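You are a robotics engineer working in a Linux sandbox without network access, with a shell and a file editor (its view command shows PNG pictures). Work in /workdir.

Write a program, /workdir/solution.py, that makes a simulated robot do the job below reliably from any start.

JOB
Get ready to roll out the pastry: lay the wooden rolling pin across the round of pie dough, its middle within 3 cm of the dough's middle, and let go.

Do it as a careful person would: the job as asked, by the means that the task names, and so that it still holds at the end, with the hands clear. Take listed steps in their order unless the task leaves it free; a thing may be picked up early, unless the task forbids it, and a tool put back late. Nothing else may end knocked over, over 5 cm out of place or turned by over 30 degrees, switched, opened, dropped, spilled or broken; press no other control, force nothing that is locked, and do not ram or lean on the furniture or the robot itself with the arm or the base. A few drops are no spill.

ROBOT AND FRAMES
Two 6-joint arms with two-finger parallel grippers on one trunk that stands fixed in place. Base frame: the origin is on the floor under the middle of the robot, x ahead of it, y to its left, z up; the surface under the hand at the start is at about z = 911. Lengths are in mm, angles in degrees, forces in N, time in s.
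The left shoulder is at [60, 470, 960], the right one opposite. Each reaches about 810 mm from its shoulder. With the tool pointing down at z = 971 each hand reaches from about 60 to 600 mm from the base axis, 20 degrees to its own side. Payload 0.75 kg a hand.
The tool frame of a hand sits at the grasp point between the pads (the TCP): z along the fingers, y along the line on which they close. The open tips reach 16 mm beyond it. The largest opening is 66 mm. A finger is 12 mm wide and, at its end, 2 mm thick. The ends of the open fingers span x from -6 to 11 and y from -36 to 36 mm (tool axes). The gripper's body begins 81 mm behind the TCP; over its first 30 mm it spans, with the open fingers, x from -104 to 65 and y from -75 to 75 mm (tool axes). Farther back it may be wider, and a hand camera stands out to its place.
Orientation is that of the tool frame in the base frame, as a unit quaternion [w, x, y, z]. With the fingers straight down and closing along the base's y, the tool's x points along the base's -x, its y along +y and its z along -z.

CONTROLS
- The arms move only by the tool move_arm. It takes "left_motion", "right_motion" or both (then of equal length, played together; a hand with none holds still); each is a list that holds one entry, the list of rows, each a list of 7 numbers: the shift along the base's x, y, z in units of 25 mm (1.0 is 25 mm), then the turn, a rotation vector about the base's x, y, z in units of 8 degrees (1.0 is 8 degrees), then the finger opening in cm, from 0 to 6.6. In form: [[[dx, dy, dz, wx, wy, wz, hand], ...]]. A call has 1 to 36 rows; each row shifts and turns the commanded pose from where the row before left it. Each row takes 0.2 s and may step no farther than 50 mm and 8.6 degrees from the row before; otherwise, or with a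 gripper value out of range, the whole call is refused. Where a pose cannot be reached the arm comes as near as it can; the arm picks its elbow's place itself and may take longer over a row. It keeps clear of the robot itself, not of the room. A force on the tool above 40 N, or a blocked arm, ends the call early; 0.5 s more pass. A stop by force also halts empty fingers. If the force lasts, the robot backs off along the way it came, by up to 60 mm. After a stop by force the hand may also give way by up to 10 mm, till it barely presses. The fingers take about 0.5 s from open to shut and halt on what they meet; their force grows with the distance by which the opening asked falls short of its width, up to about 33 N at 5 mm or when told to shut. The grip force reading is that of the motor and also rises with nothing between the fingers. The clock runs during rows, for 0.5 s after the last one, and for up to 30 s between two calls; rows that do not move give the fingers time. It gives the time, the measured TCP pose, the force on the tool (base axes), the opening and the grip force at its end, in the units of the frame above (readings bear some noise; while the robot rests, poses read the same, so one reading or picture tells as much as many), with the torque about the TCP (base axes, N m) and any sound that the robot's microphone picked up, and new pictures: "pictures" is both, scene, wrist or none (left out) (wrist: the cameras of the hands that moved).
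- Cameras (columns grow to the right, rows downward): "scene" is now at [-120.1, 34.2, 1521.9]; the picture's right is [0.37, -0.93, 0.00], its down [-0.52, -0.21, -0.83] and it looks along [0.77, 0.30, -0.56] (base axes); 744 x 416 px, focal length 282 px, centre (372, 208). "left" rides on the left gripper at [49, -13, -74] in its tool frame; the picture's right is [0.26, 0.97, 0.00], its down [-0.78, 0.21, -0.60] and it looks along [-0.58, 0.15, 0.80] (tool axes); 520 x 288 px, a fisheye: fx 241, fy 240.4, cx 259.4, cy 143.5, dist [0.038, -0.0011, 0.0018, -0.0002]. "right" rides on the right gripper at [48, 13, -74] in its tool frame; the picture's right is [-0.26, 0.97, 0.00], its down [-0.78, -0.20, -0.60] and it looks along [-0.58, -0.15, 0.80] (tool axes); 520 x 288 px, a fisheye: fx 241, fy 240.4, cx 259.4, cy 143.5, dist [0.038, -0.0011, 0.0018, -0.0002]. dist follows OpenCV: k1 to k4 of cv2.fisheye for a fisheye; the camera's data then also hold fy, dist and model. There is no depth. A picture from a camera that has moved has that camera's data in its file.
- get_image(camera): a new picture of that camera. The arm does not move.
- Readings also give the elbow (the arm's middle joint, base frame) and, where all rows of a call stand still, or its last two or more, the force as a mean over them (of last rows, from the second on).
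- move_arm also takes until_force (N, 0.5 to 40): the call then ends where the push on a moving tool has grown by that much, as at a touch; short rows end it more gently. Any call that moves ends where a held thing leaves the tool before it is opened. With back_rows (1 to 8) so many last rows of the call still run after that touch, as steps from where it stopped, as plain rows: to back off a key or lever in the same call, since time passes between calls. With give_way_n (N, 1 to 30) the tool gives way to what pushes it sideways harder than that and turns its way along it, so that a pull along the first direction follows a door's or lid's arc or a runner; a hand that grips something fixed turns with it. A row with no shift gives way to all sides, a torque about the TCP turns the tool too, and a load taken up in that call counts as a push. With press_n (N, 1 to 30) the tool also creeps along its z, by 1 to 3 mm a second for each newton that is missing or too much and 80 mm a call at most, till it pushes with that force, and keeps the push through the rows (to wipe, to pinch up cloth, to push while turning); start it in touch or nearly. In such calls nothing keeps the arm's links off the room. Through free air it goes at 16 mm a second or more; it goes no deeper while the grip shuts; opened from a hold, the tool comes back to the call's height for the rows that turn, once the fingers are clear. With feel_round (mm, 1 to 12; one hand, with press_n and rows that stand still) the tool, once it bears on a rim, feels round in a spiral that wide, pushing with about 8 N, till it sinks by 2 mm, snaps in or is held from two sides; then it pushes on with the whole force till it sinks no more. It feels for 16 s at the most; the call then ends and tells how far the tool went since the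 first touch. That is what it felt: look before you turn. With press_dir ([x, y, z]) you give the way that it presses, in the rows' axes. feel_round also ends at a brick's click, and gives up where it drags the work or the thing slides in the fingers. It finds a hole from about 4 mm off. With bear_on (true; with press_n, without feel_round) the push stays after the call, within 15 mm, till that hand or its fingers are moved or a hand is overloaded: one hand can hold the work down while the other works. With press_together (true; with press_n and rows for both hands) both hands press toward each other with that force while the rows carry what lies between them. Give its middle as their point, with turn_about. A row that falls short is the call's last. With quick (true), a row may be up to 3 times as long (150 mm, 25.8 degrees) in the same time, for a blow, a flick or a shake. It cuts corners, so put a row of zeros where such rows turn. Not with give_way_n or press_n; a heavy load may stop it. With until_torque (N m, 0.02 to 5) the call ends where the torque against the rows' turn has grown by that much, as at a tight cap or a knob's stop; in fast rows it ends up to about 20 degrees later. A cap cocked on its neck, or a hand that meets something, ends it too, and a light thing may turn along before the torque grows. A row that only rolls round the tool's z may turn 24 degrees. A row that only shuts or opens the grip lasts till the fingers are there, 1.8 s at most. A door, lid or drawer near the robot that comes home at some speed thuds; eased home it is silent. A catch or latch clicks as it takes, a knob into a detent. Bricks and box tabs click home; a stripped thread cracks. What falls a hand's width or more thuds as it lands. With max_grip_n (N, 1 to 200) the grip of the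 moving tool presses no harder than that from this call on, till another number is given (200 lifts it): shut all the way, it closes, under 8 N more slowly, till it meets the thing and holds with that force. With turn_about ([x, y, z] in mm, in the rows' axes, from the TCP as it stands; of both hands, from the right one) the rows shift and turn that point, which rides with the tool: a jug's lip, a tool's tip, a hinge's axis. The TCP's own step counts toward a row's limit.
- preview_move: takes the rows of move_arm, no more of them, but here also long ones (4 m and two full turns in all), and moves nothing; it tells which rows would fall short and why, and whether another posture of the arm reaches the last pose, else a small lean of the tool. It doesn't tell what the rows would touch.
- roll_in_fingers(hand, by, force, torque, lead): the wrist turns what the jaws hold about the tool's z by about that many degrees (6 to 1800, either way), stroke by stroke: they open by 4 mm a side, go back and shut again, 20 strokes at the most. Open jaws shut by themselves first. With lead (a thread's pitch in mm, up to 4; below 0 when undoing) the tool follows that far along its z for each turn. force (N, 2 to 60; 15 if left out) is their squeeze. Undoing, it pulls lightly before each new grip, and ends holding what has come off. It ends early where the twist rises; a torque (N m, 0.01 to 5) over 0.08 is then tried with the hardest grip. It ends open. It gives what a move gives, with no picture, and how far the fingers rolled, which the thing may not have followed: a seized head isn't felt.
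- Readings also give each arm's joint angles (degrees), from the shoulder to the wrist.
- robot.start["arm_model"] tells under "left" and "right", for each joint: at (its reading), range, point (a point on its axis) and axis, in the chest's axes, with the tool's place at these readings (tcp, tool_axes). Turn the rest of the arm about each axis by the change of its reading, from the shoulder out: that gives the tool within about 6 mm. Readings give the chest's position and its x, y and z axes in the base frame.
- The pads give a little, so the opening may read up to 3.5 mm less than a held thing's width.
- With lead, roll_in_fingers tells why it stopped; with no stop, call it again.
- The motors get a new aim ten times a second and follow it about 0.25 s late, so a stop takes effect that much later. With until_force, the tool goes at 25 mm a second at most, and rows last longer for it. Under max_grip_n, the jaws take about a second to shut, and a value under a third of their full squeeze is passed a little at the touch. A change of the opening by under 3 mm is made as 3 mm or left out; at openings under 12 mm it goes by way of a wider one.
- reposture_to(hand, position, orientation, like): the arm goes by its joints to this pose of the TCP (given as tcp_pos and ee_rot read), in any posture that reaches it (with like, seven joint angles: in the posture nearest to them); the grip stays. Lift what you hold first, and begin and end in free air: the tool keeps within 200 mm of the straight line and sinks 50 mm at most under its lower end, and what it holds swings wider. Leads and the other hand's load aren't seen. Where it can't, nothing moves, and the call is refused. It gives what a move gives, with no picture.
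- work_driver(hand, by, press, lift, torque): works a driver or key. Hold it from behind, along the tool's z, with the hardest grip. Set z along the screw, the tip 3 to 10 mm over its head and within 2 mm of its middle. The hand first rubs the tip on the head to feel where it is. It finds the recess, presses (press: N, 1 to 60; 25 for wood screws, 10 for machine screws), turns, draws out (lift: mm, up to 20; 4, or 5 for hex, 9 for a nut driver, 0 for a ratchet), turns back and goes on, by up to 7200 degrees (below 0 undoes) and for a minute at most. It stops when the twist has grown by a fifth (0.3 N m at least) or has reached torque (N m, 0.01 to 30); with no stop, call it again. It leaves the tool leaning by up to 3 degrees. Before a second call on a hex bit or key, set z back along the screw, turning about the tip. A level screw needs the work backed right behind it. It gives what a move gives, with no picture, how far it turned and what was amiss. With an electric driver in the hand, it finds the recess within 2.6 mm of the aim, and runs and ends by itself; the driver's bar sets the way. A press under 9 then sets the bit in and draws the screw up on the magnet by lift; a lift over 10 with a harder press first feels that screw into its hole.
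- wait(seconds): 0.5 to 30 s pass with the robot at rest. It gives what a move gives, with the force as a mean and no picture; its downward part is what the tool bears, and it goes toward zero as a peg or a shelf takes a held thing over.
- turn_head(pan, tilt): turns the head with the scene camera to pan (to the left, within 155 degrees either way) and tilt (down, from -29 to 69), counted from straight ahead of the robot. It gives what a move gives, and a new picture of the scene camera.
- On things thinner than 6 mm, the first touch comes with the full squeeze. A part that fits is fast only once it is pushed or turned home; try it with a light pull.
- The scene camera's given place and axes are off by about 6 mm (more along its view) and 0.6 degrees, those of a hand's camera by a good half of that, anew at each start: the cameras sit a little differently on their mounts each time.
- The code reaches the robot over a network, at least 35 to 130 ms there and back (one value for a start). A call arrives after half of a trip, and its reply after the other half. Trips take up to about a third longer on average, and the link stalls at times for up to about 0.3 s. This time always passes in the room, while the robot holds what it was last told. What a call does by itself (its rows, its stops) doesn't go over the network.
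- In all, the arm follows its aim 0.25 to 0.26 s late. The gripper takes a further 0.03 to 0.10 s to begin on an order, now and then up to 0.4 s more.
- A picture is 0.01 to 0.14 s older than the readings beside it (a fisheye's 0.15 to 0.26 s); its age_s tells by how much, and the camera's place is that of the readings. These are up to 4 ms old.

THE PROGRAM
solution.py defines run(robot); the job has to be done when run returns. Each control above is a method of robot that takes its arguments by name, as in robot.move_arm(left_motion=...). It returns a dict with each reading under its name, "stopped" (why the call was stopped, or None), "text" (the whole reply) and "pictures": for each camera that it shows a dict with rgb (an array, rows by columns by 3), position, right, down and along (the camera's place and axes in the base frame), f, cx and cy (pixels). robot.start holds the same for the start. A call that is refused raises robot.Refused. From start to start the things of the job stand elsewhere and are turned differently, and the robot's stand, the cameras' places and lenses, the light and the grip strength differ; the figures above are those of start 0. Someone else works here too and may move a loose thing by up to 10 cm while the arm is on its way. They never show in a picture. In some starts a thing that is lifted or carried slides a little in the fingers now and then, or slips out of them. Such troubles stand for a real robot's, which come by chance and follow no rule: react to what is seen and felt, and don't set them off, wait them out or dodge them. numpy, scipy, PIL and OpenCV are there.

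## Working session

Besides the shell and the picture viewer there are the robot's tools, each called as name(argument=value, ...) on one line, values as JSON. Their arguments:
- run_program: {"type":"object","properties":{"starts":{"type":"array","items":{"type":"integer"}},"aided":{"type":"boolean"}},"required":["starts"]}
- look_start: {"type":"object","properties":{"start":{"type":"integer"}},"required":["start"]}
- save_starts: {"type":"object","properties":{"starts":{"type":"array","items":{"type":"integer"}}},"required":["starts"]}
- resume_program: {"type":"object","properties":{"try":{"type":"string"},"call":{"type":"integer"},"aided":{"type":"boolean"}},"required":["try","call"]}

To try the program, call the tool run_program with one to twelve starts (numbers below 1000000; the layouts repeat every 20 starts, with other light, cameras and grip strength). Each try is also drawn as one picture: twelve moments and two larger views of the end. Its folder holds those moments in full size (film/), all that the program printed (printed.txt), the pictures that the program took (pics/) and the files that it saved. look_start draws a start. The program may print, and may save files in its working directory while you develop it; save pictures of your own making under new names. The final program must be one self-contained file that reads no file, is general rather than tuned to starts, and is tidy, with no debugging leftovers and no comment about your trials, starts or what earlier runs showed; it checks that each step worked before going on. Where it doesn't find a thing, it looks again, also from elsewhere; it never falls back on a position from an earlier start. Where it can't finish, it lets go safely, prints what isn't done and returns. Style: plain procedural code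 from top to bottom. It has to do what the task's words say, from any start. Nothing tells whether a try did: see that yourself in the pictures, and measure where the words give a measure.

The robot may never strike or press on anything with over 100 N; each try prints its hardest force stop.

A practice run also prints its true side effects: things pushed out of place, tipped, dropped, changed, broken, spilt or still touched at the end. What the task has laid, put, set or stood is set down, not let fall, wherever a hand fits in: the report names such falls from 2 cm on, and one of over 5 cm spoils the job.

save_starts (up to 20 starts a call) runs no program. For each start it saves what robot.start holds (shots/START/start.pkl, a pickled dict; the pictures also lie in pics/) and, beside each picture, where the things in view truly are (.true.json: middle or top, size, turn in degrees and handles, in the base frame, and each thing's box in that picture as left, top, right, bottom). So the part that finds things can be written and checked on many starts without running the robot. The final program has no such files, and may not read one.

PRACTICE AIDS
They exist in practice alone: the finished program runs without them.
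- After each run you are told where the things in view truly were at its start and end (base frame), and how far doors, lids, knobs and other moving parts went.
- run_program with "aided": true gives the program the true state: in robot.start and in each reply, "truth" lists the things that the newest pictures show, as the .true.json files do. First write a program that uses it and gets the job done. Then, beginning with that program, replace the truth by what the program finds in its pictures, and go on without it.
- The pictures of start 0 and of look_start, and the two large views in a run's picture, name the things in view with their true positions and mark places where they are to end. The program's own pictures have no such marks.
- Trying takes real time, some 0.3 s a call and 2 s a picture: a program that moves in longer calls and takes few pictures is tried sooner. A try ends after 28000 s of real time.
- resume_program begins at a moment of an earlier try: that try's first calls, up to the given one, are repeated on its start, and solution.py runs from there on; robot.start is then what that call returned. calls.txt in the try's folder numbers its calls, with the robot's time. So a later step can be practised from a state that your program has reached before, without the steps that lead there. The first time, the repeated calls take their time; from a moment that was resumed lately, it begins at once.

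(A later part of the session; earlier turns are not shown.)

run_program(starts=[21500,33501,45502,57503,69504,81505,93506,105507,117508,129509])

```text
start 21500: the program ran to its end; ended at 58 s after 35 calls; force stops 0; side effects: none; picture: runs/028_start21500/film.png
truly, at the start (base frame, mm): rolling pin middle [406.0, 145.0, 931.0], turned -90.0 degrees; pie dough middle [577.0, 127.0, 918.0]; baking unit top drawer middle [481.0, 240.0, 744.0], slid to 0.0 (shut 0.0, open 420.0); oven mode dial middle [224.0, -362.0, 817.0], turned to 0.0 degrees (shut 0.0, open 270.0); front left hob knob middle [388.0, -428.0, 924.0], turned to 0.0 degrees (shut 0.0, open 180.0); cherry pie middle [579.0, 570.0, 939.0], turned -90.0 degrees; white pie dish middle [579.0, 570.0, 932.0], turned -90.0 degrees
truly, at the end (base frame, mm): rolling pin middle [584.0, 125.0, 944.0], turned -105.0 degrees; pie dough middle [577.0, 127.0, 918.0]; front left hob knob middle [388.0, -428.0, 924.0], turned to 0.0 degrees (shut 0.0, open 180.0); back left hob knob middle [388.0, -518.0, 924.0], turned to 0.0 degrees (shut 0.0, open 180.0); back right hob knob middle [388.0, -608.0, 924.0], turned to 0.0 degrees (shut 0.0, open 180.0); front right hob knob middle [388.0, -698.0, 924.0], turned to 0.0 degrees (shut 0.0, open 180.0); cherry pie middle [579.0, 570.0, 939.0], turned -90.0 degrees; oven mode dial middle [224.0, -362.0, 817.0], turned to 0.0 degrees (shut 0.0, open 270.0); white pie dish middle [579.0, 570.0, 932.0], turned -90.0 degrees; hob grate middle [624.0, -384.0, 931.0], turned -90.0 degrees; oven temperature dial middle [224.0, -702.0, 817.0], turned to 0.0 degrees (shut 0.0, open 260.0)
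truly, parts that move: baking unit top drawer slides from 0 (shut) to 420 (open) mm: 0 at the start, 0 to 0 on the way, 0 at the end; oven mode dial turns from 0 (shut) to 270 (open) degrees: 0 at the start, 0 to 0 on the way, 0 at the end; front left hob knob turns from 0 (shut) to 180 (open) degrees: 0 at the start, 0 to 0 on the way, 0 at the end; back left hob knob turns from 0 (shut) to 180 (open) degrees: 0 at the start, 0 to 0 on the way, 0 at the end; back right hob knob turns from 0 (shut) to 180 (open) degrees: 0 at the start, 0 to 0 on the way, 0 at the end; front right hob knob turns from 0 (shut) to 180 (open) degrees: 0 at the start, 0 to 0 on the way, 0 at the end; oven temperature dial turns from 0 (shut) to 260 (open) degrees: 0 at the start, 0 to 0 on the way, 0 at the end
The pin lies across the dough, 12 mm from its middle.

start 33501: the program ran to its end; ended at 63 s after 38 calls; force stops 0; side effects: none; picture: runs/028_start33501/film.png
truly, at the start (base frame, mm): rolling pin middle [391.0, -6.0, 931.0], turned -90.0 degrees; pie dough middle [669.0, -50.0, 918.0]; front left hob knob middle [388.0, -528.0, 924.0], turned to 0.0 degrees (shut 0.0, open 180.0); baking unit top drawer middle [481.0, 140.0, 744.0], slid to 0.0 (shut 0.0, open 420.0); oven mode dial middle [224.0, -462.0, 817.0], turned to 0.0 degrees (shut 0.0, open 270.0)
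truly, at the end (base frame, mm): rolling pin middle [671.0, -55.0, 945.0], turned -79.0 degrees; pie dough middle [669.0, -50.0, 918.0]; front left hob knob middle [388.0, -528.0, 924.0], turned to 0.0 degrees (shut 0.0, open 180.0); back left hob knob middle [388.0, -618.0, 924.0], turned to 0.0 degrees (shut 0.0, open 180.0); cherry pie middle [575.0, 470.0, 939.0], turned -90.0 degrees; back right hob knob middle [388.0, -708.0, 924.0], turned to 0.0 degrees (shut 0.0, open 180.0); white pie dish middle [575.0, 470.0, 932.0], turned -90.0 degrees; oven mode dial middle [224.0, -462.0, 817.0], turned to 0.0 degrees (shut 0.0, open 270.0); hob grate middle [623.0, -484.0, 931.0], turned -90.0 degrees; front right hob knob middle [388.0, -798.0, 924.0], turned to 0.0 degrees (shut 0.0, open 180.0)
truly, parts that move: front left hob knob turns from 0 (shut) to 180 (open) degrees: 0 at the start, 0 to 0 on the way, 0 at the end; baking unit top drawer slides from 0 (shut) to 420 (open) mm: 0 at the start, 0 to 0 on the way, 0 at the end; oven mode dial turns from 0 (shut) to 270 (open) degrees: 0 at the start, 0 to 0 on the way, 0 at the end; back left hob knob turns from 0 (shut) to 180 (open) degrees: 0 at the start, 0 to 0 on the way, 0 at the end; back right hob knob turns from 0 (shut) to 180 (open) degrees: 0 at the start, 0 to 0 on the way, 0 at the end; front right hob knob turns from 0 (shut) to 180 (open) degrees: 0 at the start, 0 to 0 on the way, 0 at the end; baking unit middle drawer slides from 0 (shut) to 420 (open) mm: 0 at the start, 0 to 0 on the way, 0 at the end
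The pin lies across the dough, 9 mm from its middle.

start 45502: the program ran to its end; ended at 59 s after 39 calls; force stops 0; side effects: none; picture: runs/028_start45502/film.png
truly, at the start (base frame, mm): rolling pin middle [419.0, 81.0, 931.0], turned -90.0 degrees; pie dough middle [580.0, 181.0, 918.0]; cherry pie middle [485.0, 509.0, 939.0], turned -90.0 degrees; white pie dish middle [485.0, 509.0, 932.0], turned -90.0 degrees; oven mode dial middle [274.0, -362.0, 817.0], turned to 0.0 degrees (shut 0.0, open 270.0); baking unit top drawer middle [531.0, 240.0, 744.0], slid to 0.0 (shut 0.0, open 420.0)
truly, at the end (base frame, mm): rolling pin middle [588.0, 184.0, 944.0], turned -41.0 degrees; pie dough middle [580.0, 182.0, 918.0]; back left hob knob middle [438.0, -518.0, 924.0], turned to 0.0 degrees (shut 0.0, open 180.0); front left hob knob middle [438.0, -428.0, 924.0], turned to 0.0 degrees (shut 0.0, open 180.0); back right hob knob middle [438.0, -608.0, 924.0], turned to 0.0 degrees (shut 0.0, open 180.0); cherry pie middle [485.0, 509.0, 939.0], turned -90.0 degrees; white pie dish middle [485.0, 509.0, 932.0], turned -90.0 degrees; front right hob knob middle [438.0, -698.0, 924.0], turned to 0.0 degrees (shut 0.0, open 180.0); oven mode dial middle [274.0, -362.0, 817.0], turned to 0.0 degrees (shut 0.0, open 270.0); oven temperature dial middle [274.0, -702.0, 817.0], turned to 0.0 degrees (shut 0.0, open 260.0); hob grate middle [674.0, -384.0, 931.0], turned -90.0 degrees
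truly, parts that move: oven mode dial turns from 0 (shut) to 270 (open) degrees: 0 at the start, 0 to 0 on the way, 0 at the end; baking unit top drawer slides from 0 (shut) to 420 (open) mm: 0 at the start, 0 to 0 on the way, 0 at the end; back left hob knob turns from 0 (shut) to 180 (open) degrees: 0 at the start, 0 to 0 on the way, 0 at the end; back right hob knob turns from 0 (shut) to 180 (open) degrees: 0 at the start, 0 to 0 on the way, 0 at the end; front right hob knob turns from 0 (shut) to 180 (open) degrees: 0 at the start, 0 to 0 on the way, 0 at the end; oven temperature dial turns from 0 (shut) to 260 (open) degrees: 0 at the start, 0 to 0 on the way, 0 at the end; front left hob knob turns from 0 (shut) to 180 (open) degrees: 0 at the start, 0 to 0 on the way, 0 at the end
The pin lies across the dough, 10 mm from its middle.

start 57503: the program ran to its end; ended at 60 s after 35 calls; force stops 0; side effects: none; picture: runs/028_start57503/film.png
truly, at the start (base frame, mm): rolling pin middle [294.0, 49.0, 931.0], turned -90.0 degrees; pie dough middle [443.0, 77.0, 918.0]; cherry pie middle [354.0, 570.0, 939.0], turned -90.0 degrees; white pie dish middle [354.0, 570.0, 932.0], turned -90.0 degrees; baking unit top drawer middle [481.0, 240.0, 744.0], slid to 0.0 (shut 0.0, open 420.0); oven mode dial middle [224.0, -362.0, 817.0], turned to 0.0 degrees (shut 0.0, open 270.0); front left hob knob middle [388.0, -428.0, 924.0], turned to 0.0 degrees (shut 0.0, open 180.0); flour bowl middle [599.0, 530.0, 944.0], turned -90.0 degrees; pastry ruler middle [707.0, 360.0, 911.0], turned 165.0 degrees
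truly, at the end (base frame, mm): rolling pin middle [441.0, 79.0, 943.0], turned -116.0 degrees; pie dough middle [443.0, 77.0, 918.0]; front left hob knob middle [388.0, -428.0, 924.0], turned to 0.0 degrees (shut 0.0, open 180.0); back left hob knob middle [388.0, -518.0, 924.0], turned to 0.0 degrees (shut 0.0, open 180.0); cherry pie middle [354.0, 570.0, 939.0], turned -90.0 degrees; white pie dish middle [354.0, 570.0, 932.0], turned -90.0 degrees; back right hob knob middle [388.0, -608.0, 924.0], turned to 0.0 degrees (shut 0.0, open 180.0); front right hob knob middle [388.0, -698.0, 924.0], turned to 0.0 degrees (shut 0.0, open 180.0); oven mode dial middle [224.0, -362.0, 817.0], turned to 0.0 degrees (shut 0.0, open 270.0); flour bowl middle [599.0, 530.0, 944.0], turned -90.0 degrees; hob grate middle [623.0, -384.0, 931.0], turned -90.0 degrees; egg wash ramekin middle [559.0, 675.0, 933.0], turned -90.0 degrees; oven temperature dial middle [224.0, -702.0, 817.0], turned to 0.0 degrees (shut 0.0, open 260.0)
truly, parts that move: baking unit top drawer slides from 0 (shut) to 420 (open) mm: 0 at the start, 0 to 0 on the way, 0 at the end; oven mode dial turns from 0 (shut) to 270 (open) degrees: 0 at the start, 0 to 0 on the way, 0 at the end; front left hob knob turns from 0 (shut) to 180 (open) degrees: 0 at the start, 0 to 0 on the way, 0 at the end; back left hob knob turns from 0 (shut) to 180 (open) degrees: 0 at the start, 0 to 0 on the way, 0 at the end; back right hob knob turns from 0 (shut) to 180 (open) degrees: 0 at the start, 0 to 0 on the way, 0 at the end; front right hob knob turns from 0 (shut) to 180 (open) degrees: 0 at the start, 0 to 0 on the way, 0 at the end; oven temperature dial turns from 0 (shut) to 260 (open) degrees: 0 at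 the start, 0 to 0 on the way, 0 at the end; baking unit middle drawer slides from 0 (shut) to 420 (open) mm: 0 at the start, 0 to 0 on the way, 0 at the end
The pin lies across the dough, 1 mm from its middle.

start 69504: the program ran to its end; ended at 55 s after 32 calls; force stops 0; side effects: none; picture: runs/028_start69504/film.png
truly, at the start (base frame, mm): rolling pin middle [342.0, 82.0, 931.0], turned -90.0 degrees; pie dough middle [494.0, 89.0, 918.0]; cherry pie middle [435.0, 515.0, 939.0], turned -90.0 degrees; white pie dish middle [435.0, 515.0, 932.0], turned -90.0 degrees; front left hob knob middle [388.0, -428.0, 924.0], turned to 0.0 degrees (shut 0.0, open 180.0); oven mode dial middle [224.0, -362.0, 817.0], turned to 0.0 degrees (shut 0.0, open 270.0); baking unit top drawer middle [481.0, 240.0, 744.0], slid to 0.0 (shut 0.0, open 420.0)
truly, at the end (base frame, mm): rolling pin middle [503.0, 91.0, 944.0], turned -102.0 degrees; pie dough middle [494.0, 89.0, 918.0]; front left hob knob middle [388.0, -428.0, 924.0], turned to 0.0 degrees (shut 0.0, open 180.0); back left hob knob middle [388.0, -518.0, 924.0], turned to 0.0 degrees (shut 0.0, open 180.0); cherry pie middle [435.0, 515.0, 939.0], turned -90.0 degrees; white pie dish middle [435.0, 515.0, 932.0], turned -90.0 degrees; back right hob knob middle [388.0, -608.0, 924.0], turned to 0.0 degrees (shut 0.0, open 180.0); front right hob knob middle [388.0, -698.0, 924.0], turned to 0.0 degrees (shut 0.0, open 180.0); oven mode dial middle [224.0, -362.0, 817.0], turned to 0.0 degrees (shut 0.0, open 270.0); hob grate middle [624.0, -384.0, 931.0], turned -90.0 degrees; oven temperature dial middle [224.0, -702.0, 817.0], turned to 0.0 degrees (shut 0.0,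 open 260.0); flour bowl middle [680.0, 475.0, 944.0], turned -90.0 degrees; egg wash ramekin middle [640.0, 620.0, 933.0], turned -90.0 degrees
truly, parts that move: front left hob knob turns from 0 (shut) to 180 (open) degrees: 0 at the start, 0 to 0 on the way, 0 at the end; oven mode dial turns from 0 (shut) to 270 (open) degrees: 0 at the start, 0 to 0 on the way, 0 at the end; baking unit top drawer slides from 0 (shut) to 420 (open) mm: 0 at the start, 0 to 0 on the way, 0 at the end; back left hob knob turns from 0 (shut) to 180 (open) degrees: 0 at the start, 0 to 0 on the way, 0 at the end; back right hob knob turns from 0 (shut) to 180 (open) degrees: 0 at the start, 0 to 0 on the way, 0 at the end; front right hob knob turns from 0 (shut) to 180 (open) degrees: 0 at the start, 0 to 0 on the way, 0 at the end; oven temperature dial turns from 0 (shut) to 260 (open) degrees: 0 at the start, 0 to 0 on the way, 0 at the end
The pin lies across the dough, 9 mm from its middle.

start 81505: the program ran to its end; ended at 62 s after 41 calls; force stops 0; side effects: none; picture: runs/028_start81505/film.png
truly, at the start (base frame, mm): rolling pin middle [431.0, 60.0, 931.0], turned -90.0 degrees; pie dough middle [594.0, 193.0, 918.0]; cherry pie middle [483.0, 520.0, 939.0], turned -90.0 degrees; white pie dish middle [483.0, 520.0, 932.0], turned -90.0 degrees; baking unit top drawer middle [481.0, 190.0, 744.0], slid to 0.0 (shut 0.0, open 420.0)
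truly, at the end (base frame, mm): rolling pin middle [594.0, 193.0, 944.0], turned -39.0 degrees; pie dough middle [594.0, 193.0, 918.0]; front left hob knob middle [388.0, -478.0, 924.0], turned to 0.0 degrees (shut 0.0, open 180.0); back left hob knob middle [388.0, -568.0, 924.0], turned to 0.0 degrees (shut 0.0, open 180.0); cherry pie middle [483.0, 520.0, 939.0], turned -90.0 degrees; back right hob knob middle [388.0, -658.0, 924.0], turned to 0.0 degrees (shut 0.0, open 180.0); white pie dish middle [483.0, 520.0, 932.0], turned -90.0 degrees; oven mode dial middle [224.0, -412.0, 817.0], turned to 0.0 degrees (shut 0.0, open 270.0); front right hob knob middle [388.0, -748.0, 924.0], turned to 0.0 degrees (shut 0.0, open 180.0); hob grate middle [624.0, -434.0, 931.0], turned -90.0 degrees; oven temperature dial middle [224.0, -752.0, 817.0], turned to 0.0 degrees (shut 0.0, open 260.0)
truly, parts that move: baking unit top drawer slides from 0 (shut) to 420 (open) mm: 0 at the start, 0 to 0 on the way, 0 at the end; front left hob knob turns from 0 (shut) to 180 (open) degrees: 0 at the start, 0 to 0 on the way, 0 at the end; back left hob knob turns from 0 (shut) to 180 (open) degrees: 0 at the start, 0 to 0 on the way, 0 at the end; back right hob knob turns from 0 (shut) to 180 (open) degrees: 0 at the start, 0 to 0 on the way, 0 at the end; oven mode dial turns from 0 (shut) to 270 (open) degrees: 0 at the start, 0 to 0 on the way, 0 at the end; front right hob knob turns from 0 (shut) to 180 (open) degrees: 0 at the start, 0 to 0 on the way, 0 at the end; oven temperature dial turns from 0 (shut) to 260 (open) degrees: 0 at the start, 0 to 0 on the way, 0 at the end
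The pin lies across the dough, 2 mm from its middle.

start 93506: the program ran to its end; ended at 51 s after 32 calls; force stops 0; side effects: none; picture: runs/028_start93506/film.png
truly, at the start (base frame, mm): rolling pin middle [333.0, 53.0, 931.0], turned -90.0 degrees; pie dough middle [554.0, 19.0, 918.0]; cherry pie middle [386.0, 470.0, 939.0], turned -90.0 degrees; white pie dish middle [386.0, 470.0, 932.0], turned -90.0 degrees; baking unit top drawer middle [481.0, 140.0, 744.0], slid to 0.0 (shut 0.0, open 420.0)
truly, at the end (base frame, mm): rolling pin middle [558.0, 19.0, 944.0], turned -92.0 degrees; pie dough middle [554.0, 19.0, 918.0]; cherry pie middle [386.0, 470.0, 939.0], turned -90.0 degrees; white pie dish middle [386.0, 470.0, 932.0], turned -90.0 degrees; front left hob knob middle [388.0, -528.0, 924.0], turned to 0.0 degrees (shut 0.0, open 180.0); back left hob knob middle [388.0, -618.0, 924.0], turned to 0.0 degrees (shut 0.0, open 180.0); back right hob knob middle [388.0, -708.0, 924.0], turned to 0.0 degrees (shut 0.0, open 180.0); oven mode dial middle [224.0, -462.0, 817.0], turned to 0.0 degrees (shut 0.0, open 270.0); egg wash ramekin middle [591.0, 575.0, 933.0], turned -90.0 degrees; hob grate middle [624.0, -484.0, 931.0], turned -90.0 degrees; flour bowl middle [631.0, 430.0, 944.0], turned -90.0 degrees; pastry strip middle [286.0, 797.0, 916.0]; pastry strip middle [333.0, 796.0, 916.0]; pastry strip middle [377.0, 800.0, 916.0]; front right hob knob middle [388.0, -798.0, 924.0], turned to 0.0 degrees (shut 0.0, open 180.0); pastry strip middle [426.0, 797.0, 916.0]
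truly, parts that move: baking unit top drawer slides from 0 (shut) to 420 (open) mm: 0 at the start, 0 to 0 on the way, 0 at the end; front left hob knob turns from 0 (shut) to 180 (open) degrees: 0 at the start, 0 to 0 on the way, 0 at the end; back left hob knob turns from 0 (shut) to 180 (open) degrees: 0 at the start, 0 to 0 on the way, 0 at the end; back right hob knob turns from 0 (shut) to 180 (open) degrees: 0 at the start, 0 to 0 on the way, 0 at the end; oven mode dial turns from 0 (shut) to 270 (open) degrees: 0 at the start, 0 to 0 on the way, 0 at the end; front right hob knob turns from 0 (shut) to 180 (open) degrees: 0 at the start, 0 to 0 on the way, 0 at the end
The pin lies across the dough, 5 mm from its middle.

start 105507: the program ran to its end; ended at 60 s after 39 calls; force stops 0; side effects: none; picture: runs/028_start105507/film.png
truly, at the start (base frame, mm): rolling pin middle [300.0, 161.0, 931.0], turned -90.0 degrees; pie dough middle [599.0, 116.0, 918.0]; front left hob knob middle [388.0, -328.0, 924.0], turned to 0.0 degrees (shut 0.0, open 180.0); oven mode dial middle [224.0, -262.0, 817.0], turned to 0.0 degrees (shut 0.0, open 270.0); cherry pie middle [435.0, 631.0, 939.0], turned -90.0 degrees; white pie dish middle [435.0, 631.0, 932.0], turned -90.0 degrees; baking unit top drawer middle [481.0, 340.0, 744.0], slid to 0.0 (shut 0.0, open 420.0); back left hob knob middle [388.0, -418.0, 924.0], turned to 0.0 degrees (shut 0.0, open 180.0); hob grate middle [623.0, -284.0, 931.0], turned -90.0 degrees
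truly, at the end (base frame, mm): rolling pin middle [611.0, 109.0, 944.0], turned -139.0 degrees; pie dough middle [599.0, 116.0, 918.0]; back right hob knob middle [388.0, -508.0, 924.0], turned to 0.0 degrees (shut 0.0, open 180.0); back left hob knob middle [388.0, -418.0, 924.0], turned to 0.0 degrees (shut 0.0, open 180.0); front right hob knob middle [388.0, -598.0, 924.0], turned to 0.0 degrees (shut 0.0, open 180.0); front left hob knob middle [388.0, -328.0, 924.0], turned to 0.0 degrees (shut 0.0, open 180.0); cherry pie middle [435.0, 631.0, 939.0], turned -90.0 degrees; white pie dish middle [435.0, 631.0, 932.0], turned -90.0 degrees; oven temperature dial middle [224.0, -602.0, 817.0], turned to 0.0 degrees (shut 0.0, open 260.0); oven mode dial middle [224.0, -262.0, 817.0], turned to 0.0 degrees (shut 0.0, open 270.0); hob grate middle [623.0, -642.0, 931.0], turned -90.0 degrees; hob grate middle [623.0, -284.0, 931.0], turned -90.0 degrees
truly, parts that move: front left hob knob turns from 0 (shut) to 180 (open) degrees: 0 at the start, 0 to 0 on the way, 0 at the end; oven mode dial turns from 0 (shut) to 270 (open) degrees: 0 at the start, 0 to 0 on the way, 0 at the end; baking unit top drawer slides from 0 (shut) to 420 (open) mm: 0 at the start, 0 to 0 on the way, 0 at the end; back left hob knob turns from 0 (shut) to 180 (open) degrees: 0 at the start, 0 to 0 on the way, 0 at the end; back right hob knob turns from 0 (shut) to 180 (open) degrees: 0 at the start, 0 to 0 on the way, 0 at the end; front right hob knob turns from 0 (shut) to 180 (open) degrees: 0 at the start, 0 to 0 on the way, 0 at the end; oven temperature dial turns from 0 (shut) to 260 (open) degrees: 0 at the start, 0 to 0 on the way, 0 at the end
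The pin lies across the dough, 13 mm from its middle.

start 117508: the program ran to its end; ended at 62 s after 39 calls; force stops 0; side effects: none; picture: runs/028_start117508/film.png
truly, at the start (base frame, mm): rolling pin middle [425.0, 84.0, 931.0], turned -90.0 degrees; pie dough middle [587.0, 179.0, 918.0]; front left hob knob middle [388.0, -428.0, 924.0], turned to 0.0 degrees (shut 0.0, open 180.0); back left hob knob middle [388.0, -518.0, 924.0], turned to 0.0 degrees (shut 0.0, open 180.0); back right hob knob middle [388.0, -608.0, 924.0], turned to 0.0 degrees (shut 0.0, open 180.0); front right hob knob middle [388.0, -698.0, 924.0], turned to 0.0 degrees (shut 0.0, open 180.0); oven mode dial middle [224.0, -362.0, 817.0], turned to 0.0 degrees (shut 0.0, open 270.0); hob grate middle [624.0, -384.0, 931.0], turned -90.0 degrees; baking unit top drawer middle [481.0, 240.0, 744.0], slid to 0.0 (shut 0.0, open 420.0); oven temperature dial middle [224.0, -702.0, 817.0], turned to 0.0 degrees (shut 0.0, open 260.0)
truly, at the end (base frame, mm): rolling pin middle [596.0, 180.0, 944.0], turned -56.0 degrees; pie dough middle [587.0, 179.0, 918.0]; front left hob knob middle [388.0, -428.0, 924.0], turned to 0.0 degrees (shut 0.0, open 180.0); back left hob knob middle [388.0, -518.0, 924.0], turned to 0.0 degrees (shut 0.0, open 180.0); back right hob knob middle [388.0, -608.0, 924.0], turned to 0.0 degrees (shut 0.0, open 180.0); cherry pie middle [486.0, 570.0, 939.0], turned -90.0 degrees; white pie dish middle [486.0, 570.0, 932.0], turned -90.0 degrees; front right hob knob middle [388.0, -698.0, 924.0], turned to 0.0 degrees (shut 0.0, open 180.0); oven mode dial middle [224.0, -362.0, 817.0], turned to 0.0 degrees (shut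 0.0, open 270.0); hob grate middle [624.0, -384.0, 931.0], turned -90.0 degrees; oven temperature dial middle [224.0, -702.0, 817.0], turned to 0.0 degrees (shut 0.0, open 260.0)
truly, parts that move: front left hob knob turns from 0 (shut) to 180 (open) degrees: 0 at the start, 0 to 0 on the way, 0 at the end; back left hob knob turns from 0 (shut) to 180 (open) degrees: 0 at the start, 0 to 0 on the way, 0 at the end; back right hob knob turns from 0 (shut) to 180 (open) degrees: 0 at the start, 0 to 0 on the way, 0 at the end; front right hob knob turns from 0 (shut) to 180 (open) degrees: 0 at the start, 0 to 0 on the way, 0 at the end; oven mode dial turns from 0 (shut) to 270 (open) degrees: 0 at the start, 0 to 0 on the way, 0 at the end; baking unit top drawer slides from 0 (shut) to 420 (open) mm: 0 at the start, 0 to 0 on the way, 0 at the end; oven temperature dial turns from 0 (shut) to 260 (open) degrees: 0 at the start, 0 to 0 on the way, 0 at the end
The pin lies across the dough, 8 mm from its middle.

start 129509: the program ran to its end; ended at 83 s after 48 calls; force stops 0; side effects: none; picture: runs/028_start129509/film.png
truly, at the start (base frame, mm): rolling pin middle [327.0, 148.0, 931.0], turned -90.0 degrees; pie dough middle [563.0, 89.0, 918.0]; front left hob knob middle [388.0, -378.0, 924.0], turned to 0.0 degrees (shut 0.0, open 180.0); oven mode dial middle [224.0, -312.0, 817.0], turned to 0.0 degrees (shut 0.0, open 270.0); back left hob knob middle [388.0, -468.0, 924.0], turned to 0.0 degrees (shut 0.0, open 180.0)
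truly, at the end (base frame, mm): rolling pin middle [560.0, 97.0, 945.0], turned -124.0 degrees; pie dough middle [563.0, 88.0, 918.0]; back left hob knob middle [388.0, -468.0, 924.0], turned to 0.0 degrees (shut 0.0, open 180.0); back right hob knob middle [388.0, -558.0, 924.0], turned to 0.0 degrees (shut 0.0, open 180.0); front left hob knob middle [388.0, -378.0, 924.0], turned to 0.0 degrees (shut 0.0, open 180.0); cherry pie middle [377.0, 620.0, 939.0], turned -90.0 degrees; white pie dish middle [377.0, 620.0, 932.0], turned -90.0 degrees; front right hob knob middle [388.0, -648.0, 924.0], turned to 0.0 degrees (shut 0.0, open 180.0); oven mode dial middle [224.0, -312.0, 817.0], turned to 0.0 degrees (shut 0.0, open 270.0); oven temperature dial middle [224.0, -652.0, 817.0], turned to 0.0 degrees (shut 0.0, open 260.0); flour bowl middle [622.0, 580.0, 944.0], turned -90.0 degrees; hob grate middle [624.0, -334.0, 931.0], turned -90.0 degrees
truly, parts that move: front left hob knob turns from 0 (shut) to 180 (open) degrees: 0 at the start, 0 to 0 on the way, 0 at the end; oven mode dial turns from 0 (shut) to 270 (open) degrees: 0 at the start, 0 to 0 on the way, 0 at the end; back left hob knob turns from 0 (shut) to 180 (open) degrees: 0 at the start, 0 to 0 on the way, 0 at the end; back right hob knob turns from 0 (shut) to 180 (open) degrees: 0 at the start, 0 to 0 on the way, 0 at the end; front right hob knob turns from 0 (shut) to 180 (open) degrees: 0 at the start, 0 to 0 on the way, 0 at the end; oven temperature dial turns from 0 (shut) to 260 (open) degrees: 0 at the start, 0 to 0 on the way, 0 at the end; baking unit top drawer slides from 0 (shut) to 420 (open) mm: 0 at the start, 0 to 0 on the way, 0 at the end
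The pin lies across the dough, 5 mm from its middle.
```

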